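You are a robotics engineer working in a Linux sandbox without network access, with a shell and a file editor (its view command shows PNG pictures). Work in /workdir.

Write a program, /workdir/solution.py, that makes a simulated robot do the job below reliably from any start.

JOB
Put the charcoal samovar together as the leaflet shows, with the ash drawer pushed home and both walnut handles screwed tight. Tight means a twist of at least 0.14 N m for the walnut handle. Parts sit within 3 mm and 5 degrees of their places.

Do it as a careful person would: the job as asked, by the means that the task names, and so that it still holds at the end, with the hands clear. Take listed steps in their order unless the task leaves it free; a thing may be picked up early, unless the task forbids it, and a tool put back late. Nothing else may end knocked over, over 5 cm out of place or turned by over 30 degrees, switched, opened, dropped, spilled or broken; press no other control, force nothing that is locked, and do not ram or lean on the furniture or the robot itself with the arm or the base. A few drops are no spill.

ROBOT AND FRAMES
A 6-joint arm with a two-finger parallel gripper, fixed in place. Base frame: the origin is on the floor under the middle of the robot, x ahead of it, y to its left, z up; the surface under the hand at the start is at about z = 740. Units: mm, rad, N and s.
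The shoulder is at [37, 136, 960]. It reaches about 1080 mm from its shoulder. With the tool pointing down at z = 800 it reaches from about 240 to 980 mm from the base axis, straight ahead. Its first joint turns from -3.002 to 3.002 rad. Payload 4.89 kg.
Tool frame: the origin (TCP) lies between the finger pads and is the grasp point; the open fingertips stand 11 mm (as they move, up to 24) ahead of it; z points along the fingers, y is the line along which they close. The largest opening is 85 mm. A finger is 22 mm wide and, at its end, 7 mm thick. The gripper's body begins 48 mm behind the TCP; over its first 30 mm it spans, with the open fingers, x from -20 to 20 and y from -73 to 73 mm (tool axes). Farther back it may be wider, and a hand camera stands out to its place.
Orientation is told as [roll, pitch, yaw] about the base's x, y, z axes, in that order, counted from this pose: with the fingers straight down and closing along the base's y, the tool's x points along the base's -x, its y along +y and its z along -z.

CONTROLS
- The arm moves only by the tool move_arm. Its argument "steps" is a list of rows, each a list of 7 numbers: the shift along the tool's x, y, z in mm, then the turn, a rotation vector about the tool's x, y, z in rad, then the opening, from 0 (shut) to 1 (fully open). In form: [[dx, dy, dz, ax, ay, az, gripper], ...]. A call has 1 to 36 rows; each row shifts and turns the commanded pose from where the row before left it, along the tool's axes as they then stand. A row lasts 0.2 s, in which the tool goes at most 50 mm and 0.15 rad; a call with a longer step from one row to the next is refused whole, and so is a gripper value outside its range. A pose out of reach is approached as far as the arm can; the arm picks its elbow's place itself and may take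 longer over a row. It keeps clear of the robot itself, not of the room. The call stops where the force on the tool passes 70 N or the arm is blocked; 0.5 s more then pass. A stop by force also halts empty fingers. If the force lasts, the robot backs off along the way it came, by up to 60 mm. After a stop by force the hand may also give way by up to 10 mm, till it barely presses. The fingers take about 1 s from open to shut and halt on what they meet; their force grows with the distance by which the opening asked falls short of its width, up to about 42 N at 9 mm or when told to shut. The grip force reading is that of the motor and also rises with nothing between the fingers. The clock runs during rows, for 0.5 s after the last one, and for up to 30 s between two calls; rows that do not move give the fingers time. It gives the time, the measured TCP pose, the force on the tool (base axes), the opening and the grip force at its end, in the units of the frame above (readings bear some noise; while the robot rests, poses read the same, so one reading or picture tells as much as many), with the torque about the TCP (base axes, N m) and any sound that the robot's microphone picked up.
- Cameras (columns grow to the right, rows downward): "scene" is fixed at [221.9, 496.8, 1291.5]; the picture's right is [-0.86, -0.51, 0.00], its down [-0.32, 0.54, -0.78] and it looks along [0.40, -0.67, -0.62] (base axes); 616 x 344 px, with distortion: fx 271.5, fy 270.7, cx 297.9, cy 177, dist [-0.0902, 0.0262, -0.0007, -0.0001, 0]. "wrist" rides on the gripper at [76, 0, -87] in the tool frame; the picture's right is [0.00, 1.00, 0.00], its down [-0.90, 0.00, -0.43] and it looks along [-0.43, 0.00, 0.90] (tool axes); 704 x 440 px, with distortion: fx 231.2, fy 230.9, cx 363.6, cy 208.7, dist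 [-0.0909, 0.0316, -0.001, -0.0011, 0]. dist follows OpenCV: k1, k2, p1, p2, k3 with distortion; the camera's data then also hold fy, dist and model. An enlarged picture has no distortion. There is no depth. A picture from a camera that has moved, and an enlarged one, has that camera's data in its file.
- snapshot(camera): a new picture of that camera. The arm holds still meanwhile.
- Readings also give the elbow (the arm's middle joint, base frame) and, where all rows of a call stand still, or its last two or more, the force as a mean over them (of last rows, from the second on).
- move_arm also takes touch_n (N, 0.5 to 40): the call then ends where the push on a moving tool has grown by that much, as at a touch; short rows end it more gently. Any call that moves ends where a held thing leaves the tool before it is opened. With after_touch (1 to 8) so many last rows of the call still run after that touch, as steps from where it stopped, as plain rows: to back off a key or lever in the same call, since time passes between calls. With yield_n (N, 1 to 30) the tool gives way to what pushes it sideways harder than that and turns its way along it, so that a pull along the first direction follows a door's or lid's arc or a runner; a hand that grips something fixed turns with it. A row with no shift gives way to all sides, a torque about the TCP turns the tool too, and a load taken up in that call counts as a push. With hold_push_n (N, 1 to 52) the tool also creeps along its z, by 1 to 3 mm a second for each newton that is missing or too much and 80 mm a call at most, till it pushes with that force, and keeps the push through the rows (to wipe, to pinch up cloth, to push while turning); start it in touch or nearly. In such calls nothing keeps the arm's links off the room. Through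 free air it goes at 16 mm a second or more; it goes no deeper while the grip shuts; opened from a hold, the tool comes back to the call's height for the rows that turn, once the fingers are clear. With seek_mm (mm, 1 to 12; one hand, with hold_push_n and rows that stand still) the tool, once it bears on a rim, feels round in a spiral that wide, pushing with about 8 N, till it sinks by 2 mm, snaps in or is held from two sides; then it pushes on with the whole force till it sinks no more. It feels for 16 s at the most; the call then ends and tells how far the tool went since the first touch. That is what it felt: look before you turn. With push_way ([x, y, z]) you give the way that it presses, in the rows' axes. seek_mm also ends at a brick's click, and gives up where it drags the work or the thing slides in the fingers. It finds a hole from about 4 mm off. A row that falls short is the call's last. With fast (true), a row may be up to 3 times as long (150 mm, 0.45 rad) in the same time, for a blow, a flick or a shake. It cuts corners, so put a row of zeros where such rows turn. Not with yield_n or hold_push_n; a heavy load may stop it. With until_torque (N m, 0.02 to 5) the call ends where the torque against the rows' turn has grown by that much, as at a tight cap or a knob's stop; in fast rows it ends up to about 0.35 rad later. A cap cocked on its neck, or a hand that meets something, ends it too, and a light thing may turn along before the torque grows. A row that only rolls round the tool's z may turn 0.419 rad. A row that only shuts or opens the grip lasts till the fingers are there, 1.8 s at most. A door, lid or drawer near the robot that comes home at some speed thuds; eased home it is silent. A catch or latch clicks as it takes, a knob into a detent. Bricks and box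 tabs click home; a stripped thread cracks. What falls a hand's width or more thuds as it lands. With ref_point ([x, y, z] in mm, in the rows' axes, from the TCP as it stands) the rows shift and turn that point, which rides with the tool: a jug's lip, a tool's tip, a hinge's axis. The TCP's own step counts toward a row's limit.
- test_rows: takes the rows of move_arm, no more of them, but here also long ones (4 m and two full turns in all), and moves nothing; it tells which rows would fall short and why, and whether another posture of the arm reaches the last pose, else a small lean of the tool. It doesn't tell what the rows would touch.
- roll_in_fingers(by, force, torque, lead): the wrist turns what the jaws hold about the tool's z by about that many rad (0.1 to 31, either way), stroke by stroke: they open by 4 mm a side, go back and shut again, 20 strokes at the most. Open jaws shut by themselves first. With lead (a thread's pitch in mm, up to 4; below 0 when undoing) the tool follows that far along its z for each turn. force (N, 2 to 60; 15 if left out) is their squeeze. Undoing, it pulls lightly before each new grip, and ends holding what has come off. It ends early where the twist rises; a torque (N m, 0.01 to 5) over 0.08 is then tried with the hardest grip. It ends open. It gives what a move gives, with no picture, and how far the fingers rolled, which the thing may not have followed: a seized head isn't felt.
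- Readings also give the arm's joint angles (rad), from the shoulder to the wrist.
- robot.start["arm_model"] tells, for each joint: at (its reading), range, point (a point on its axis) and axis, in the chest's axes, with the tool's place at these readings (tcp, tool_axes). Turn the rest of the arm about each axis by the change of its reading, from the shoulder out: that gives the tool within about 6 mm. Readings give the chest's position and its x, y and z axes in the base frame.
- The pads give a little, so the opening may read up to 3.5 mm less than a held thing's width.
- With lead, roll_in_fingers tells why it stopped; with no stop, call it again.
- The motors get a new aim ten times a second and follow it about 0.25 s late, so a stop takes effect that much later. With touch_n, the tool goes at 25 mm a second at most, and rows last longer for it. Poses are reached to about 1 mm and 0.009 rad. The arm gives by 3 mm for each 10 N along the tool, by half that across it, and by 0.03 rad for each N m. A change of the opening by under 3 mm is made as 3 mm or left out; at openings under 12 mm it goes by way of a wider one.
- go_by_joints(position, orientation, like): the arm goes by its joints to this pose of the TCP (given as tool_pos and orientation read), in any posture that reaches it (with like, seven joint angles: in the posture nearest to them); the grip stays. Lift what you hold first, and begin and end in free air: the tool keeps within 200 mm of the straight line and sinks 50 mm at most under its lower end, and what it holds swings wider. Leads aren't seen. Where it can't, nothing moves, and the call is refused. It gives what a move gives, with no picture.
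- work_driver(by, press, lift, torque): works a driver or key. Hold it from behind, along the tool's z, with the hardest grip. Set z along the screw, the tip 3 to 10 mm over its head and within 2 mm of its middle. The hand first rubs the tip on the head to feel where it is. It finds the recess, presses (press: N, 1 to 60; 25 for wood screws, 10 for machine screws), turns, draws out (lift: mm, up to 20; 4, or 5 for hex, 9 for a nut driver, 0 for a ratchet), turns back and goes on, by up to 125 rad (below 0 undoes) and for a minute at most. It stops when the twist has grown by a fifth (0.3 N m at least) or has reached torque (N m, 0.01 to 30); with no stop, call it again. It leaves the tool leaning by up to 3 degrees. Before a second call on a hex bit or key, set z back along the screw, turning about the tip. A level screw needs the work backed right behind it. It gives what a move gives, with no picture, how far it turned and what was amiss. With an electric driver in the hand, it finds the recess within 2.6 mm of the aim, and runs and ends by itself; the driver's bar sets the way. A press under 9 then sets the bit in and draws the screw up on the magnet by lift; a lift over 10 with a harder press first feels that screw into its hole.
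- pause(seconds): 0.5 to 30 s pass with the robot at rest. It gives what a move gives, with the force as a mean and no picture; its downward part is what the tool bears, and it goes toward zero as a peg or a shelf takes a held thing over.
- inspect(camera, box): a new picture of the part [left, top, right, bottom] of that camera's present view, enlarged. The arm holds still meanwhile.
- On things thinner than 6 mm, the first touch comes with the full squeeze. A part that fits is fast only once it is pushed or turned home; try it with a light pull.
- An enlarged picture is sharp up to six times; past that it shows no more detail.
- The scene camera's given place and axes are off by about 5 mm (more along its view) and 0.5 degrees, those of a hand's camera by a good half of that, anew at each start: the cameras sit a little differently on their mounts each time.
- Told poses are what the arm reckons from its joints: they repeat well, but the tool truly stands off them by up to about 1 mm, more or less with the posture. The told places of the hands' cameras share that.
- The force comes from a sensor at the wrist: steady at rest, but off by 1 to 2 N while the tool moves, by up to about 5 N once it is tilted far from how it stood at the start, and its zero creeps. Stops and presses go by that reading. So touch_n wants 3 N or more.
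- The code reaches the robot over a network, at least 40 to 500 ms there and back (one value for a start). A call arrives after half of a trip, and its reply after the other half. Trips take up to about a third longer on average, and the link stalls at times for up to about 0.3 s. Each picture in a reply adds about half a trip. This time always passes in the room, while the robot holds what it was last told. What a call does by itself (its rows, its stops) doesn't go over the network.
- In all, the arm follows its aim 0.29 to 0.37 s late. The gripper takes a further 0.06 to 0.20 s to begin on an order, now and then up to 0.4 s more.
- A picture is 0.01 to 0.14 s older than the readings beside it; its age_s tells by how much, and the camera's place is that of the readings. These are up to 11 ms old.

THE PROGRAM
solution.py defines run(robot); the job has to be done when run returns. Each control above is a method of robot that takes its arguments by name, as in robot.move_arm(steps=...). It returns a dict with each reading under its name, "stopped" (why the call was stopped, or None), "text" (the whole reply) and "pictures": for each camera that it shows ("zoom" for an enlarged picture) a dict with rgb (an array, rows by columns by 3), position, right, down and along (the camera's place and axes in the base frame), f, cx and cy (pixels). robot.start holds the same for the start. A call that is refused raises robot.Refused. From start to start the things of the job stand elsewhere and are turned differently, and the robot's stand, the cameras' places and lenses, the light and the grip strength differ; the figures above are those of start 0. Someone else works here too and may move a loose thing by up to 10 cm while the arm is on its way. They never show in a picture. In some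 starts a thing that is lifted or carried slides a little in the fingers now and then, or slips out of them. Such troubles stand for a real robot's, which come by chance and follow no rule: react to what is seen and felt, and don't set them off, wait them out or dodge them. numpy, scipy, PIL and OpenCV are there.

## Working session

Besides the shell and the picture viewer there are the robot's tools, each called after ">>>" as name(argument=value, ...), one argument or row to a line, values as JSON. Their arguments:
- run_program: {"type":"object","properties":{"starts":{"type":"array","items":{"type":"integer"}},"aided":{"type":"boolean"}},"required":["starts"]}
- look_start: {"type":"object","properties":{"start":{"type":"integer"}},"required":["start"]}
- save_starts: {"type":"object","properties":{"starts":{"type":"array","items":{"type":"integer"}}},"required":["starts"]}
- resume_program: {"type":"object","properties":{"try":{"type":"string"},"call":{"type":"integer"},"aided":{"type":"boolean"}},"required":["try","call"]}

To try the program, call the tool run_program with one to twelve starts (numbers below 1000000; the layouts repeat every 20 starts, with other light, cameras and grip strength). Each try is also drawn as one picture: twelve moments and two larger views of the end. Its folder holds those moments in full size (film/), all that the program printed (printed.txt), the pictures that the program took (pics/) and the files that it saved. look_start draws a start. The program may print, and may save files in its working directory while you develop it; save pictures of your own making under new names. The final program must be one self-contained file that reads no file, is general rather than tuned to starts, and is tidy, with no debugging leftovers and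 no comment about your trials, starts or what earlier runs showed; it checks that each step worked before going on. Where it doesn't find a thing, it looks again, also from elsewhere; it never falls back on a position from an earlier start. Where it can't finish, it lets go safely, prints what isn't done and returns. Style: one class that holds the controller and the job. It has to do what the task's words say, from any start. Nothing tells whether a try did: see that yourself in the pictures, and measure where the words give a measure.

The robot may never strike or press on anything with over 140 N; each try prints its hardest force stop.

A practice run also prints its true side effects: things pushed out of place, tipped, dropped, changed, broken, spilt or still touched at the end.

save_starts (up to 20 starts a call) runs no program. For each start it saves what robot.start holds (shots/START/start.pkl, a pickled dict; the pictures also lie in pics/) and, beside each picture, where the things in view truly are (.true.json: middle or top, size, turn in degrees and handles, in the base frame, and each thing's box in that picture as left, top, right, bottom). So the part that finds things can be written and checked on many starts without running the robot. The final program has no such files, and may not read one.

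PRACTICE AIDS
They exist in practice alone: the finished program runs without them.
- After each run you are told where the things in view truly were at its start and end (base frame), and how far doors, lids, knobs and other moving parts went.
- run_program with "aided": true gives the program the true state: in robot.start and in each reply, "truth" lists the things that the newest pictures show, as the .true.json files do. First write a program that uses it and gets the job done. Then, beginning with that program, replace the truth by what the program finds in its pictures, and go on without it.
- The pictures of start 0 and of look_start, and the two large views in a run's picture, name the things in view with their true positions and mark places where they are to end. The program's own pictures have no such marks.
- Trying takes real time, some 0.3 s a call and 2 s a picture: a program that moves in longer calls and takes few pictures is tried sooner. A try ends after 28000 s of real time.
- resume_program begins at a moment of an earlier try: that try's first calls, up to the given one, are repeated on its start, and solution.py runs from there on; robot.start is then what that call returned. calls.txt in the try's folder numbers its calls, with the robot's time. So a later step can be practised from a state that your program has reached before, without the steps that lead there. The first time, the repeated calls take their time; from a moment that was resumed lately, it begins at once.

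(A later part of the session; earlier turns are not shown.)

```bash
                print(f'Looking for the samovar: {trouble}.')
                continue
            view.screens = [thing for thing in view.screens
                            if getattr(thing, 'state', None) != 'seated']
            self.search(view, things, ((0,),))
            if all(thing.state != 'missing' for thing in things):
                break
        if self.samovar.state == 'missing':
            raise LookupError('the samovar is nowhere to be seen')
        if before is not None:
            found, self.samovar.pose = self.samovar.pose, before
            self.shift_samovar(found)

    def calibrate(self):
        """Find how the camera truly sits on the hand, from views of the samovar all round."""
        samovar = self.samovar
        views = [self.look_at(middle_of(samovar), distance, 135, yaw, lean)
                 for distance, yaw, lean in ((270, -1.2, -0.3), (300, 0, -0.55),
                                             (270, 1.2, -0.3), (340, 0, 0))]
        start = samovar.pose

        def placed(x):
            return start @ pose(x[6:9], (0, 0, x[9]))

        def placing(x):
            return [inv(view.camera @ pose(x[:3], x[3:6]) @ pose(play[:3], play[3:])) @ placed(x)
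                    for view, play in zip(views, x[10:].reshape(-1, 6))]

        spreads = [3] * 3 + [0.006] * 3 + [10, 10, 1.5, 0.05] + ([0.4] * 3 + [0.0007] * 3) * 4
        x = adjust([(view, samovar.model, screen_triangles(view, samovar)) for view in views],
                   placing, spreads, (16, 8, 4, 2, 1.5, 1, 1, 1), 700)
        samovar.pose, error = placed(x), pose(x[:3], x[3:6])
        for view in views:
            view.camera = view.camera @ error
        if min(judge(view, samovar, view.colours).edges for view in views) < 0.5:
            return False
        self.mount_error = self.mount_error @ error
        self.table = samovar.pose[2, 3]
        return True

    def survey(self):
        """Find the samovar, the trays and the parts on them."""
        for _ in range(3):
            self.find_samovar(np.array([610.0, 0.0]), self.trays)
            if self.calibrate():
                break
        else:
            raise LookupError('the samovar cannot be made out')
        for tray in sorted((tray for tray in self.trays if tray.pose is not None),
                           key=lambda tray: -tray.pose[1, 3]):
            view = self.look_at(middle_of(tray), 350, 175)
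            tray.state = 'missing'
            self.search(view, [tray], ((0,),))
            self.review(view)
EOF
cat > src/f_do.py <<'EOF'

    # ----- choosing grips ----------------------------------------------------------------------

    def rater(self, part):
        """A function that rates a pose of the hand round a part: low is good, inf won't do."""
        others = self.obstacles(part)
        top_at = self.height_map(self.table, part)

        def rate(grip, T, offsets=()):
            if PI - tilt_of(T) > STEEPEST + 0.01:
                return np.inf
            for gap in (grip.width, grip.opening):
                corners = apply(T, hand_of(gap).whole.corners)
                if np.min(corners[:, 2] - self.floor_at(corners)) < 1.2:
                    return np.inf
            near = others[norm(others - apply(T, (0, 0, -60)), axis=1) < 190]
            near = near[norm(apply(inv(T), near) * (0.8, 1, 0.5) - (16, 0, -35), axis=1) < 125]
            room = 99
            poses = [(grip.opening, T), (grip.width, T), (grip.opening, T @ pose((0, 0, -25))),
                     (grip.opening, T @ BACK)] + [(grip.width, pose(d) @ T) for d in offsets]
            for gap, at in poses:
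                room = min(room, hand_clearance(gap, at, near))
                if room < 1.5:
                    return np.inf
            for at in (T @ BACK, pose((0, 0, 70)) @ T, T):
                joints = self.joints_for(at)
                if joints is None:
                    return np.inf
            wrist = self.wrist_points(joints)
            if np.min(wrist[:, 2] - top_at(wrist)) < 5:
                return np.inf
            return 3 * max(1 - room / 10, 0) ** 2

        return rate

    def choose_grip(self, part, grips, rate_goal):
        """The best grip that suits both the part's place and a goal that rate_goal offers."""
        rate = self.rater(part)
        best, lowest = None, np.inf
        for grip in grips:
            if grip.cost >= lowest:
                break
            cost = grip.cost + rate(grip, part.pose @ grip.tool)
            if cost >= lowest or hand_clearance(grip.width + 5, grip.tool, part.model.cloud) < 0:
                continue
            room = hand_clearance(grip.opening, grip.tool, part.model.cloud)
            if room < 2.5:
                continue
            more, grip.goal = rate_goal(grip, rate)
            cost += more + 3 * max(1 - room / 10, 0) ** 2
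            if cost < lowest:
                best, lowest = grip, cost
        return best

    @staticmethod
    def best_goal(grip, rate, goals, offsets=()):
        """Of (cost, pose) goals for a part, the one that is best with the hand counted in."""
        goals = [(cost + 0.5 * abs(course_of(P @ grip.tool)[3]), P) for cost, P in goals]
        best = (np.inf, None)
        for cost, P in sorted(goals, key=lambda goal: goal[0]):
            if cost >= best[0]:
                break
            best = min(best, (cost + rate(grip, P @ grip.tool, offsets), P), key=lambda g: g[0])
        return best

    def grip_for_seat(self, part, step):
        """A grip with which the part can go straight to its seat, or None."""
        seat = self.samovar.pose @ step.seat
        goals = [(0, P) for P in alike_poses(part.kind, seat)]
        offsets = step.way_in @ seat[:3, :3].T
        return self.choose_grip(part, grips_for(part, SITES[part.kind][:1], step.leans),
                                lambda grip, rate: self.best_goal(grip, rate, goals, offsets))

    def free_spots(self, part):
        """The roomiest places on the trays for a part, as (cost, point)."""
        others = self.obstacles(part)[::3, :2]
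        grid = np.array([(x, y, 4) for x, y in product(range(-90, 91, 15), repeat=2)])
        spots = np.concatenate([apply(tray.pose, grid) for tray in self.trays
                                if tray.pose is not None] + [[middle_of(part)]])
        room = cdist(spots[:, :2], others).min(1) - part.model.radius
        costs = (np.maximum(1 - room / 45, 0) ** 2
                 + norm(spots[:, :2] - middle_of(part)[:2], axis=1) / 500)
        chosen = []
        for k in np.argsort(costs):
            if len(chosen) < 3 and all(norm(spots[k] - spot) > 50 for _, spot in chosen):
                if not chosen or room[k] > 5:
                    chosen.append((costs[k], spots[k]))
        return chosen

    def rested_at(self, part, turn, spot):
        """A part's pose when it is turned so and just touches the floor at a spot."""
        corners = apply(turn, part.model.corners)
        middle = apply(turn, part.model.middle)
        return pose((*(spot[:2] - middle[:2]), self.floor_at(spot) - corners[:, 2].min())) @ turn

    def grip_for_turning(self, part):
        """A grip that brings a part nearer to standing free, or the key to lying flat."""
        spots = self.free_spots(part)
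        axis = UP
        if part.kind == 'tap key':
            axis = np.array([np.copysign(1, part.pose[2, 0]), 0, 0])
        tilt = angle_between(part.pose[:3, :3] @ axis, UP)
        rights_itself = part.kind not in ('fire pipe', 'walnut handle')
        aims = [0] + [0.7] * int(rights_itself and tilt > 1) + [PI / 2] * int(tilt > 1.8) + [tilt]
        for aim in aims:
            def rate_goal(grip, rate):
                T = part.pose @ grip.tool
                level = pointing(0) @ inv(grip.tool)
                level[:3, 3] = 0
                now = angle_between(level[:3, :3] @ axis, UP)
                if abs(now - aim) > STEEPEST:
                    return np.inf, None
                turn = swing(level[:3, :3] @ axis, UP, 1 - aim / max(now, 1e-6)) @ level
                goals = [(cost + drop / 8 + abs(now - aim) + 0.2 * (PI - tilt_of(T)),
                          pose((0, 0, drop)) @ self.rested_at(part, spin(yaw) @ turn, spot))
                         for (cost, spot), yaw, drop in
                         product(spots, np.arange(8) * PI / 4, (0, 8, 16) if aim else (0,))]
                return self.best_goal(grip, rate, goals)

            grips = grips_for(part, SITES[part.kind][::-1], (-PI, 0, PI), lean_cost=0)
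            grips = [grip for grip in grips if abs(
                angle_between(-grip.tool[:3, 2], axis) - aim) <= STEEPEST]
            grip = self.choose_grip(part, grips, rate_goal)
            if grip:
                return grip
        raise RuntimeError(f'there is no room to grip the {part.kind}')

    # ----- handling parts ----------------------------------------------------------------------

    def pick(self, part, grip):
        """Look once more from close by, and take the part."""
        planned = part.pose
        self.opening = grip.opening
        self.travel(planned @ grip.tool @ BACK)
        view = self.picture(middle_of(part) + (part.model.radius + 25) * np.r_[np.eye(3),
                                                                               -np.eye(3)])
        self.review(view)
        if part.state != 'loose':
            raise RuntimeError(f'the {part.kind} is no longer there')
        part.pose = nearest_alike(part.kind, part.pose, planned)
        T = part.pose @ grip.tool
        change = inv(planned @ grip.tool) @ T
        if norm(change[:3, 3]) > 10 or norm(turn_of(change)) > 0.25:
            raise RuntimeError(f'the {part.kind} lies otherwise than it seemed')
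        corners = apply(T, hand_of(grip.width).whole.corners)
        T[2, 3] += max(1.2 - np.min(corners[:, 2] - self.floor_at(corners)), 0)
        self.move([T @ BACK, T @ pose((0, 0, -35))], pace=10)
        self.move([T], pace=5, touch=6)
        if norm(self.tool[:3, 3] - T[:3, 3]) < 3:
            self.set_opening(0)
        if not -4 < self.reading['finger_gap'] - grip.width < 3:
            self.set_opening(grip.opening)
            self.move([self.aim @ BACK], pace=8)
            raise RuntimeError(f'the fingers missed the {part.kind}')
        if part.kind == 'tap key' and self.stands(part):
            self.holder.pose, self.holder.state = part.pose, 'loose'
        self.in_hand = inv(self.tool) @ part.pose
        self.in_hand[1, 3] -= apply(self.in_hand, grip.point)[1]
        self.held, self.grip, part.state = part, grip, 'held'

    def measure_in_hand(self, view):
        """See how the held part sits in the fingers, where it may have slid or swung."""
        part, tool = self.held, self.tool
        expected = part.pose
        twist = 0.06 if part.kind == 'teapot' else 0.01
        spreads = (1.5, 0.3, 1.0, 0.01, 0.05, twist)
        part.pose = refit(part, [view], spreads, (4, 2, 1, 0.7, 0.7), tool)
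        fit = judge(view, part, view.colours)
        if fit.edges < 0.62:
            pivot, screens = apply(expected, self.grip.point), screen_triangles(view, part)
            trials = [pose(tool[:3, 2] * slid) @ about(pivot, pose(turn=tool[:3, 1] * swung))
                      @ expected for slid, swung in product((0, 5, 10), np.arange(-5, 6) * 0.1)]
            other = new_thing(part.kind, max(
                trials, key=lambda P: slide(view, view.colours, part.model, P, screens, 2)[0]))
            view.screens = [other if thing is part else thing for thing in view.screens]
            other.pose = refit(other, [view], spreads, (4, 2, 1, 0.7, 0.7), tool)
            other_fit = judge(view, other, view.colours)
            view.screens = [part if thing is other else thing for thing in view.screens]
            if other_fit.edges > fit.edges + 0.04:
                part.pose, fit = other.pose, other_fit
        if fit.edges < 0.4:
            part.pose = expected
            raise RuntimeError(f'the {part.kind} sits askew in the fingers')
        self.in_hand = inv(tool) @ part.pose

    def tool_for(self, goal):
        """The tool pose that brings the held part to a goal."""
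        return nearest_alike(self.held.kind, goal, self.held.pose) @ inv(self.in_hand)

    def release(self):
        """Open the fingers and draw the hand straight back."""
        part, self.held = self.held, None
        part.state, part.views = 'loose', []
        self.set_opening(self.grip.opening)
        self.move([self.aim @ BACK] * 2, pace=8)

    def set_down(self, goal):
        """Put the held part down on a free place."""
        above = pose((0, 0, 22))
        self.travel(above @ goal @ inv(self.in_hand))
        self.measure_in_hand(self.picture(apply(self.held.pose, self.held.model.corners)))
        T = self.tool_for(goal)
        self.move([above @ T], pace=8)
        self.move([pose((0, 0, -4)) @ T], pace=3, touch=4)
        self.release()

    def give_up_hold(self):
        """After a mishap: put down what is still in the fingers, or note where it fell."""
        part = self.held
        if part is None:
            return
        try:
            self.move([self.aim] * 3)
            self.move([pose((0, 0, 25)) @ self.aim], pace=5, touch=10)
            spot = self.free_spots(part)[0][1]
            turn = pose(-part.pose[:3, 3]) @ part.pose
            T = self.rested_at(part, turn, spot) @ inv(self.in_hand)
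            self.travel(pose((0, 0, 25)) @ T)
            self.move([pose((0, 0, -10)) @ T], pace=4, touch=4)
            self.release()
        except RuntimeError:
            self.held = None
            self.set_opening(self.grip.opening)
            part.pose = self.rested_at(part, pose(-part.pose[:3, 3]) @ part.pose, middle_of(part))
        part.state = 'missing'

    def seat_of(self, step):
        """Where a part belongs, going by the part that it sits on."""
        seat = self.samovar.pose @ step.seat
        for below in self.parts:
            if below.kind == step.sits_on and below.state == 'seated':
                level = (seat[2, 3] - below.pose[2, 3]) / below.pose[2, 2]
                seat[:2, 3] = apply(below.pose, (0, 0, level))[:2]
        return seat

    def check_samovar(self, view, least_shift):
        """Refine the samovar's pose from a picture; tells whether it is where it should be."""
        samovar, before = self.samovar, self.samovar.pose
        samovar.pose = refit(samovar, [view], (3, 3, 0.2, 0.001, 0.001, 0.02), (5, 2, 1.2, 1, 1))
        fit = judge(view, samovar, view.colours)
        found, samovar.pose = samovar.pose, before
        if fit.shown > 0.1 and fit.edges < 0.45:
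            return False
        if fit.shown > 0.1 and norm(found[:3, 3] - before[:3, 3]) >= least_shift:
            self.shift_samovar(found)
        return True

    def line_up(self, step):
        """Hold the part before its seat, true to what the camera shows of both."""
        part = self.held
        for _ in range(4):
            seat = self.seat_of(step)
            offsets = step.way_in @ seat[:3, :3].T
            around = seat[:3, 3] + 70 * np.r_[np.eye(3)[:2], -np.eye(3)[:2]]
            view = self.picture(np.r_[apply(part.pose, part.model.corners), around])
            self.measure_in_hand(view)
            if not self.check_samovar(view, 1.3 if step.sits_on else 0):
                return False
            T = pose(offsets[-1]) @ self.tool_for(self.seat_of(step))
            change = inv(self.tool) @ T
            self.move([self.aim @ change] * 2, pace=5)
            if norm(change[:3, 3]) < 3 and norm(turn_of(change)) < 0.04:
                break
        return True

    def push_home(self, step, depth_left):
        """Push the held part in till depth_left remains, feeling round where it catches."""
        seat = self.seat_of(step)
        way = -seat[:3, :3] @ step.way_in[-1] / norm(step.way_in[-1])
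        idle = np.array(self.reading['contact_force'])

        def across(vector):
            return vector - way * (vector @ way)

        def short():
            return (seat[:3, 3] - self.held.pose[:3, 3]) @ way - depth_left

        for push in (5, 10, 10):
            self.move([pose(way * (short() + 4)) @ self.aim], pace=3, touch=push)
            if short() < 1.5 and (push > 5 or depth_left):
                return True
            aside = across(self.reading['contact_force'] - idle)
            if short() >= 1.5 and norm(aside) > 1.5:
                self.move([pose(aside / norm(aside) * 0.6) @ self.aim])
        rows = [[0, 0, 0, 0, 0, 0, 0]] * 4
        self.take_reply(self.robot.move_arm(steps=rows, hold_push_n=10, seek_mm=4,
                                            push_way=(self.tool[:3, :3].T @ way).tolist()))
        self.move([pose(way * (short() + 4)) @ self.aim], pace=3, touch=5)
        return short() < 2.5

    def screw_tight(self):
        """Turn the held handle down its stud till it takes the twist."""
        part, self.held = self.held, None
        rolled = 0.0
        for _ in range(6):
            self.take_reply(self.robot.roll_in_fingers(by=31, force=15, torque=TIGHT, lead=1.0))
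            rolled += self.reading.get('fingers rolled', 0)
            if self.reading['stopped']:
                break
        self.held = part
        part.pose = pose((0, 0, -STUD_TOUCH)) @ part.pose
        return 'rose to the torque' in str(self.reading['stopped'])

    def is_seated(self, view, part, step):
        """Whether a picture shows a part on its seat; its pose is refined on the way."""
        seat = self.seat_of(step)
        part.pose = nearest_alike(part.kind, seat, part.pose)
        part.pose = refit(part, [view], (2, 2, 0.4, 0.01, 0.01, 0.05), (4, 2, 1.2, 1, 1))
        fit = judge(view, part, view.colours)
        off = inv(nearest_alike(part.kind, seat, part.pose)) @ part.pose
        return fit.edges > 0.45 and norm(off[:3, 3]) < 2.8 and norm(turn_of(off)) < 0.08

    def put_on(self, step):
        """Carry the held part to its seat, fit it, let go and see that it sits."""
        part = self.held
        screwed = part.kind == 'walnut handle'
        goal = inv(self.samovar.pose) @ self.grip.goal
        offsets = step.way_in @ step.seat[:3, :3].T
        for _ in range(3):
            way = [self.samovar.pose @ pose(d) @ goal @ inv(self.in_hand) for d in offsets]
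            self.travel(way[0])
            if len(way) > 1:
                self.feel_way(way[1:] + way[-1:])
            if not self.line_up(step):
                self.move(way[::-1], pace=8)
                self.find_samovar(self.samovar.pose[:3, 3])
                continue
            start = self.aim
            if self.push_home(step, STUD_TOUCH if screwed else 0):
                break
            self.move([start] + way[::-1], pace=5)
        else:
            raise RuntimeError(f'the {part.kind} does not go in')
        tight = not screwed or self.screw_tight()
        self.release()
        view = self.picture(middle_of(part) + (part.model.radius + 50) * np.r_[np.eye(3),
                                                                               -np.eye(3)])
        self.check_samovar(view, 0)
        if not self.is_seated(view, part, step) or not tight:
            part.state = 'missing'
            raise RuntimeError(f'the {part.kind} does not sit right')
        part.state, step.part = 'seated', part

    # ----- the job -----------------------------------------------------------------------------

    def do_step(self, step):
        """Fit one part, first turning or moving it where it cannot be taken as it lies."""
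        for _ in range(9):
            try:
                part = self.find(step.kind)
                grip = self.grip_for_seat(part, step)
                if grip:
                    self.pick(part, grip)
                    self.put_on(step)
                    return
                grip = self.grip_for_turning(part)
                self.pick(part, grip)
                self.set_down(grip.goal)
            except (RuntimeError, self.robot.Refused) as trouble:
                print(f'Once more: {trouble}.')
                self.give_up_hold()
        raise LookupError(f'the {step.kind} could not be fitted')

    def run(self):
        try:
            self.survey()
            for step in self.steps:
                self.do_step(step)
            self.look_at(middle_of(self.samovar) + (0, 0, 70), 380, 190, 0, -0.75)
        except (LookupError, RuntimeError, self.robot.Refused) as trouble:
            print(f'Stopped: {trouble}.')
            self.give_up_hold()
        left = [step.kind for step in self.steps if step.part is None]
        print('Not done: ' + ', '.join(left) + '.' if left else 'The samovar is put together.')


def run(robot):
    SamovarBuilder(robot).run()
EOF
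python - <<'EOF'
s=open('/workdir/src/a_geo.py').read()
s=s.replace('''def spin(angle):''','''def frame_of(origin, axes):
    """A pose from a position and its x, y and z axes."""
    return pose(origin, Rotation.from_matrix(np.transpose(axes)).as_rotvec())


def camera_of(picture):
    return frame_of(picture['position'], [picture[axis] for axis in ('right', 'down', 'along')])


def spin(angle):''')
open('/workdir/src/a_geo.py','w').write(s)
s=open('/workdir/src/c_job.py').read()
s=s.replace("def grips_for(part, sites, leans):","def grips_for(part, sites, leans, lean_cost=1.5):").replace("+ 1.5 * abs(lean - best)","+ lean_cost * abs(lean - best)")
open('/workdir/src/c_job.py','w').write(s)
EOF
python -c "
import pickle
d=pickle.load(open('/workdir/shots/0/start.pkl','rb')); print({k:v for k,v in d['pictures']['wrist'].items() if k!='rgb'})"
```

```text
{'position': array([ 408.6,  207.3, 1209.7]), 'right': array([-1.e-04,  1.e+00, -0.e+00]), 'down': array([9.016e-01, 1.000e-04, 4.326e-01]), 'along': array([ 0.4326,  0.    , -0.9016]), 'f': 231.2, 'cx': 363.6, 'cy': 208.7, 'fy': 230.9, 'dist': array([-0.0909,  0.0316, -0.001 , -0.0011,  0.    ]), 'model': 'radial', 'age_s': 0.042}
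```

```bash
cd /workdir; ls; wc -l src/*.py; cat src/a_geo.py
```

```text
__pycache__
ba.py
cal.pkl
col.pkl
det.pkl
dev.py
dims.py
f1.py
fitdims.py
fitshape.py
geo.py
lib.py
m.png
m2.png
m_scene0.png
m_scene1.png
m_wrist0.png
m_wrist1.png
meas.py
mech.py
mont.py
pal.json
parts.json
pics
runs
sam.json
sam0.json
sam2.json
shots
solution.py
src
start0
survey.py
t1.py
t10.py
t2.py
t3.py
t4.py
t5.py
t6.py
t7.py
t8.py
t9.py
tab.py
tab.txt
  296 src/a_geo.py
  318 src/b_vis.py
  123 src/c_job.py
  187 src/d_arm.py
  207 src/e_see.py
  378 src/f_do.py
 1509 total
"""Puts the charcoal samovar together in the order of its leaflet.

Every thing is known by its shape. Shapes are matched to the edges and colours in the hand
camera's pictures, which gives their places on the table and in the fingers. Grips and ways are
chosen so that the hand stays clear of all that was seen. Lengths are in mm, angles in rad, and
a pose is a 4 x 4 matrix.
"""
from functools import lru_cache
from itertools import product
from types import SimpleNamespace

import cv2
import numpy as np
from numpy.linalg import inv, norm
from scipy.spatial.distance import cdist
from scipy.spatial.transform import Rotation

PI = np.pi
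UP = np.array([0.0, 0.0, 1.0])
TABLE_HEIGHT = 740.0


# ---------------------------------------------------------------------------------------------
# Poses
# ---------------------------------------------------------------------------------------------

def pose(xyz=(0, 0, 0), turn=(0, 0, 0)):
    """A pose from a position and a rotation vector."""
    T = np.eye(4)
    T[:3, :3] = cv2.Rodrigues(np.array(turn, float))[0]
    T[:3, 3] = xyz
    return T


def frame_of(origin, axes):
    """A pose from a position and its x, y and z axes."""
    return pose(origin, Rotation.from_matrix(np.transpose(axes)).as_rotvec())


def camera_of(picture):
    return frame_of(picture['position'], [picture[axis] for axis in ('right', 'down', 'along')])


def spin(angle):
    return pose(turn=(0, 0, angle))


def pointing(yaw, lean=0.0):
    """The tool pointing down; a lean below zero tips it over to its camera's side."""
    return spin(yaw) @ pose(turn=(0, PI + lean, 0))


def apply(T, points):
    return np.asarray(points, float) @ T[:3, :3].T + T[:3, 3]


def about(point, T):
    """The motion T, taken about a point."""
    return pose(point) @ T @ pose(-np.asarray(point, float))


def turn_of(T):
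    return Rotation.from_matrix(T[:3, :3]).as_rotvec()


def angle_between(a, b):
    return float(np.arctan2(norm(np.cross(a, b)), np.dot(a, b)))


def tilt_of(T):
    return angle_between(T[:3, 2], UP)


def swing(a, b, share=1.0):
    """The shortest turn from direction a to direction b, or a share of it."""
    axis = np.cross(a, b)
    if norm(axis) < 1e-9:
        axis = np.cross(a, (0.6, 0.8, 0.0))
    return pose(turn=axis / norm(axis) * angle_between(a, b) * share)


def wrap(angle):
    return (angle + PI) % (2 * PI) - PI


# ---------------------------------------------------------------------------------------------
# Shapes: a solid is a stack of rings of points, a shape is a list of (material, solid)
# ---------------------------------------------------------------------------------------------

def lathe(profile, at=(0, 0, 0), sides=40, phase=0.0):
    """A turned solid from (radius, height) pairs, up the outside and down the inside."""
    a = (np.arange(sides) + phase) * 2 * PI / sides
    return np.array([np.c_[r * np.cos(a), r * np.sin(a), np.full(sides, z)]
                     for r, z in profile]) + at


def prism(corners, low, high):
    corners = np.array(corners, float)
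    middle = np.tile(corners.mean(0), (len(corners), 1))
    return np.array([np.c_[ring, np.full(len(ring), z)] for ring, z in
                     ((middle, low), (corners, low), (corners, high), (middle, high))])


def box(x0, x1, y0, y1, z0, z1):
    return prism([(x0, y0), (x1, y0), (x1, y1), (x0, y1)], z0, z1)


def slab(x0, x1, y0, y1, radius, profile):
    """A solid on a rounded rectangle, from (inset, height) pairs; both ends are closed."""
    middle = np.array([x0 + x1, y0 + y1]) / 2
    half = np.array([x1 - x0, y1 - y0]) / 2
    a = (np.arange(4)[:, None] + np.arange(4) / 3).ravel() * PI / 2
    corner = np.repeat([(1, 1), (-1, 1), (-1, -1), (1, -1)], 4, axis=0)
    rings = []
    for inset, z in profile:
        r = max(radius - inset, 0.05)
        ring = middle + corner * (half - inset - r) + r * np.c_[np.cos(a), np.sin(a)]
        rings.append(np.c_[ring, np.full(16, z)])
    ends = [np.tile([*middle, profile[k][1]], (16, 1)) for k in (0, -1)]
    return np.array([ends[0], *rings, ends[1]])


def rounded(x0, x1, y0, y1, z0, z1, radius):
    a = np.arange(4) * PI / 6
    rise = list(zip(radius * (1 - np.sin(a)), radius * (1 - np.cos(a))))
    return slab(x0, x1, y0, y1, radius + 0.1, [(inset, z0 + h) for inset, h in rise]
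                + [(inset, z1 - h) for inset, h in rise[::-1]])


def tube(path, radii, heading=0.0):
    """A bent rod along (distance, height) pairs, in the upright plane at that heading."""
    path = np.array([(x, 0, z) for x, z in path], float)
    legs = np.diff(path, axis=0)
    legs /= norm(legs, axis=1)[:, None]
    ways = np.r_[legs[:1], legs[:-1] + legs[1:], legs[-1:]]
    a = np.arange(12) * PI / 6
    rings = [c + r * (np.outer(np.cos(a), np.cross((0, 1, 0), way / norm(way)))
                      + np.outer(np.sin(a), (0, 1, 0)))
             for c, way, r in zip(path, ways, np.broadcast_to(radii, len(path)))]
    return apply(spin(heading), [np.tile(path[0], (12, 1)), *rings, np.tile(path[-1], (12, 1))])


def handle_arm(side):
    return [('brass', lathe([(0, 109), (12, 109), (12, 118), (3, 118), (3, 127.7), (2, 129),
                             (0, 129)], (0, side * 108, 0), 24)),
            ('brass', rounded(-8, 8, *sorted((side * 64.5, side * 101)), 110, 117, 1.2)),
            ('brass', tube([(65, 87), (88, 91), (102, 109)], 3, side * PI / 2))]


SHAPES = {
    'samovar': [
        ('brass', rounded(-154.6, 69.6, -69.3, 69.3, 3.2, 12, 2.5)),
        ('brass', lathe([(41.1, 12), (41.1, 54)], sides=8, phase=0.5)),
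        ('copper', lathe([(0, 50), (38, 50), (47.5, 51.5), (58, 56), (63.6, 65), (66, 71.5),
                          (66, 138.5), (68.8, 146), (68.9, 149.6)], sides=56)),
        ('steel', lathe([(68.9, 148), (68.9, 150), (63.6, 150), (63.6, 64), (0, 64)], sides=56)),
        ('brass', lathe([(25, 64), (25, 90), (21.5, 90), (18.6, 87), (18.6, 64)])),
        ('brass', lathe([(24, 11), (24, 16), (22, 16), (21, 14.8), (21, 11)], (-126, 0, 0))),
        ('brass', lathe([(0, 70), (9, 70), (11, 82), (11, 97.2), (7, 97.2), (5.4, 95.4),
                         (5.4, 75), (0, 75)], (-96, 0, 0), 24)),
        ('brass', tube([(64.5, 81.5), (88, 81.5)], 6.5, PI)),
        ('brass', tube([(104, 81), (114, 80), (120, 77.5), (122.2, 72), (122.2, 62)], 3.7, PI)),
        ('iron', apply(spin(PI / 4), box(-38.2, -10, -14.6, 14.6, 12.05, 33))),
        *handle_arm(1), *handle_arm(-1)],
    'tray': [
        ('slate', slab(-125.5, 125.5, -130.5, 130.5, 14,
                       [(1, 0), (0, 2), (0, 7), (1.2, 11.5), (4, 14), (6.5, 12), (8, 4)]))],
    'key holder': [('slate', lathe([(0, 0), (11, 0), (8.7, 20), (0, 20)], sides=20))],
    'ash drawer': [
        ('iron', slab(3, 61, -13.2, 13.2, 2, [(0, 0), (0, 19), (2.2, 19), (2.2, 2)])),
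        ('brass', box(0, 3, -16.4, 16.4, 0, 23.6)),
        ('brass', box(-38, 0, -2.5, 2.5, 7.4, 12.6)),
        ('walnut', rounded(-62, -36.5, -8, 8, 1.5, 18.5, 3.5))],
    'drip bowl': [
        ('brass', lathe([(0, 0), (20, 0), (20, 6.3), (28, 14.2), (28, 27.7), (25.9, 27.7),
                         (25.9, 14), (18, 7), (0, 7)]))],
    'tap key': [
        ('brass', prism([(-5, 26), (5, 26), (15.9, 35), (15.9, 45.3), (7, 48.4), (0, 55.3),
                         (-7, 48.4), (-15.9, 45.3), (-15.9, 35)], -2.8, 2.8)[..., [2, 0, 1]]),
        ('brass', lathe([(0, 0), (4, 0), (5, 2), (5, 22), (9, 22), (9, 26), (0, 26)], sides=20))],
    'walnut handle': [
        ('walnut', lathe([(0, 9), (3, 9), (3, 0), (10.9, 0), (10.9, 4.7), (8.8, 9.1), (13, 16),
                          (13.5, 34.2), (11, 42.3), (0, 44)], sides=28))],
    'fire pipe': [
        ('iron', lathe([(14.3, 0), (17.9, 0), (17.9, 135), (14.3, 135), (14.3, 0)], sides=32))],
    'tank lid': [
        ('copper', lathe([(18.8, 0), (62, 0), (62, 5.8), (69, 5.8), (69, 8.7), (59.3, 8.7),
                          (58.7, 9.4), (45.3, 17.5), (26, 21.9), (26, 42), (18.8, 42),
                          (18.8, 0)], sides=56))],
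    'pierced crown': [
        ('brass', lathe([(18.9, 0), (24.5, 0), (24.5, 13.7), (30.1, 19.5), (30.1, 34), (27, 34),
                         (27, 21), (18.9, 13.8), (18.9, 0)]))],
    'teapot': [
        ('enamel', lathe([(0, 0), (24, 0), (24, 6.2), (36.5, 16.2), (40.2, 22), (41.2, 28),
                          (36.9, 43), (25.8, 54), (25.8, 68), (21.8, 68), (21.8, 53), (0, 53)])),
        ('enamel', tube([(36, 27.6), (52.7, 33), (59.8, 58.3)], (8.5, 6.4, 4), PI / 2)),
        ('iron', tube([(28, 45.5), (53, 49.9), (59, 47.5), (61.3, 42), (61, 28), (58.8, 23.5),
                       (54, 22), (36, 19.7)], 3.9, -PI / 2))],
    'teapot lid': [
        ('enamel', lathe([(0, 0), (20.4, 0), (20.4, 5.5), (26, 5.5), (26, 7.8), (16.3, 13.2),
                          (0, 16.5)])),
        ('iron', lathe([(0, 14), (6, 15), (7.5, 16.5), (7.9, 18), (7.9, 27), (7.4, 28.7),
                        (6, 29.7), (0, 30)], sides=20))],
}
ROUND = ('drip bowl', 'walnut handle', 'fire pipe', 'tank lid', 'pierced crown', 'teapot lid')

# Shades of each material, in a light that gives the table the colour TABLE_COLOUR.
TABLE_COLOUR = (190, 155, 110)
PALETTE = {
    'table': [(130, 97, 65), (170, 133, 92), (192, 159, 115), (205, 179, 140)],
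    'slate': [(32, 36, 40), (48, 52, 56), (64, 71, 78), (80, 92, 106), (97, 106, 115)],
    'brass': [(42, 29, 9), (93, 42, 5), (117, 62, 7), (114, 69, 14), (128, 87, 25),
              (131, 101, 45), (163, 121, 45), (204, 175, 93), (236, 230, 180)],
    'copper': [(111, 36, 5), (113, 40, 9), (127, 51, 16), (132, 62, 27), (148, 76, 40),
               (171, 98, 57), (211, 140, 87)],
    'enamel': [(4, 16, 68), (16, 34, 82), (13, 38, 99), (48, 81, 153), (42, 85, 170),
               (67, 93, 151), (150, 166, 205)],
    'iron': [(4, 3, 3), (12, 11, 11), (23, 19, 16), (23, 25, 28), (40, 33, 27), (54, 50, 48)],
    'steel': [(50, 41, 31), (82, 73, 61), (118, 110, 100), (169, 161, 151), (228, 222, 214)],
    'walnut': [(36, 20, 12), (61, 40, 28), (88, 58, 42), (109, 75, 58), (122, 90, 76)],
}
MATERIALS = list(PALETTE)


def mesh(shape):
    """Faces, edges and a cloud of surface points of a shape."""
    faces, edges, sides, paint = [], [], [], []
    for material, rings in shape:
        turned = np.roll(rings, -1, 1)
        count = (len(rings) - 1, rings.shape[1])
        ids = len(paint) + np.arange(np.prod(count)).reshape(count)
        faces.append(np.stack([rings[:-1], turned[:-1], turned[1:], rings[1:]], 2))
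        edges += [np.stack([rings[1:-1], turned[1:-1]], 2), np.stack([rings[:-1], rings[1:]], 2)]
        sides += [np.stack([ids[:-1], ids[1:]], 2), np.stack([np.roll(ids, 1, 1), ids], 2)]
        paint += [MATERIALS.index(material)] * ids.size
    faces = np.concatenate([f.reshape(-1, 4, 3) for f in faces])
    edges = np.concatenate([e.reshape(-1, 2, 3) for e in edges])
    sides = np.concatenate([s.reshape(-1, 2) for s in sides])
    normals = np.cross(faces[:, 2] - faces[:, 0], faces[:, 3] - faces[:, 1])
    area = norm(normals, axis=1) / 2
    normals /= 2 * area[:, None] + 1e-9
    corners = np.unique(faces.reshape(-1, 3).round(2), axis=0)
    middle = (corners.min(0) + corners.max(0)) / 2
    draw = np.random.default_rng(0)
    on = draw.choice(len(faces), int(area.sum() / 8), p=area / area.sum())
    s, t = draw.random((2, len(on), 1))
    q = faces[on]
    cloud = (1 - s) * ((1 - t) * q[:, 0] + t * q[:, 1]) + s * ((1 - t) * q[:, 3] + t * q[:, 2])
    return SimpleNamespace(
        faces=faces, normals=normals, edges=edges, sides=sides, corners=corners, middle=middle,
        crease=np.sum(normals[sides[:, 0]] * normals[sides[:, 1]], 1) < 0.79,
        radius=norm(corners - middle, axis=1).max(), cloud=cloud, cloud_normals=normals[on],
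        cloud_paint=np.array(paint)[on])


@lru_cache(maxsize=None)
def model_of(kind):
    return mesh(SHAPES[kind])


# ---------------------------------------------------------------------------------------------
# The hand's own shape, in the tool frame
# ---------------------------------------------------------------------------------------------

def tip_reach(gap):
    """How far the fingertips stand ahead of the TCP; they swing on 57 mm links."""
    return 11 + 0.93 * (np.sqrt(57.1 ** 2 - (gap / 2 - 4.9) ** 2) - 43)


@lru_cache(maxsize=None)
def hand_of(gap):
    """The hand at an opening as boxes (pose, half sizes), with their mesh."""
    def link(a, b, half_x, half_thick):
        (y0, z0), (y1, z1) = a, b
        T = pose((0, (y0 + y1) / 2, (z0 + z1) / 2), (np.arctan2(y0 - y1, z1 - z0), 0, 0))
        return T, (half_x, half_thick, np.hypot(y1 - y0, z1 - z0) / 2)

    y, tip = gap / 2, tip_reach(gap)
    swung = np.arcsin(37.6 / 57.1) - np.arcsin((y - 4.9) / 57.1)
    knuckle = (30.6 + 31.7 * np.cos(swung - 0.12), -83.5 + 31.7 * np.sin(swung - 0.12))
    finger = [link((y + 3.5, tip - 38), (y + 3.5, tip), 11, 3.5),
              link((y + 10, tip - 42), (y + 6, tip - 6), 9, 4),
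              link((y + 3, tip - 45), (y + 31, tip - 52), 13.5, 8),
              link((12.7, -77), (y + 8.5, tip - 40), 19.5, 5.5),
              link(knuckle, (y + 26, tip - 46), 13.5, 6.5),
              link((30.6, -83.5), (knuckle[0] + 5, knuckle[1]), 12, 8)]
    boxes = finger + [(spin(PI) @ T, half) for T, half in finger]
    boxes += [(pose((0, 0, -78)), (20, 30, 16)), (pose((-49, 0, -101)), (14, 18, 18))]
    boxes += [(pose((0, 0, -160), (0, 0, k * PI / 4)), (39, 17, 82)) for k in range(4)]
    seen = len(boxes)
    boxes += [(pose((80, 0, -95), (0, -0.445, 0)), (16, 16, 16)),
              (pose((54, 0, -106)), (20, 8, 12))]
    shape = [('iron', apply(T, box(-x, x, -w, w, -z, z))) for T, (x, w, z) in boxes]
    return SimpleNamespace(into_boxes=np.array([inv(T) for T, _ in boxes]),
                           halves=np.array([half for _, half in boxes], float),
                           whole=mesh(shape), in_view=mesh(shape[:seen]))
```

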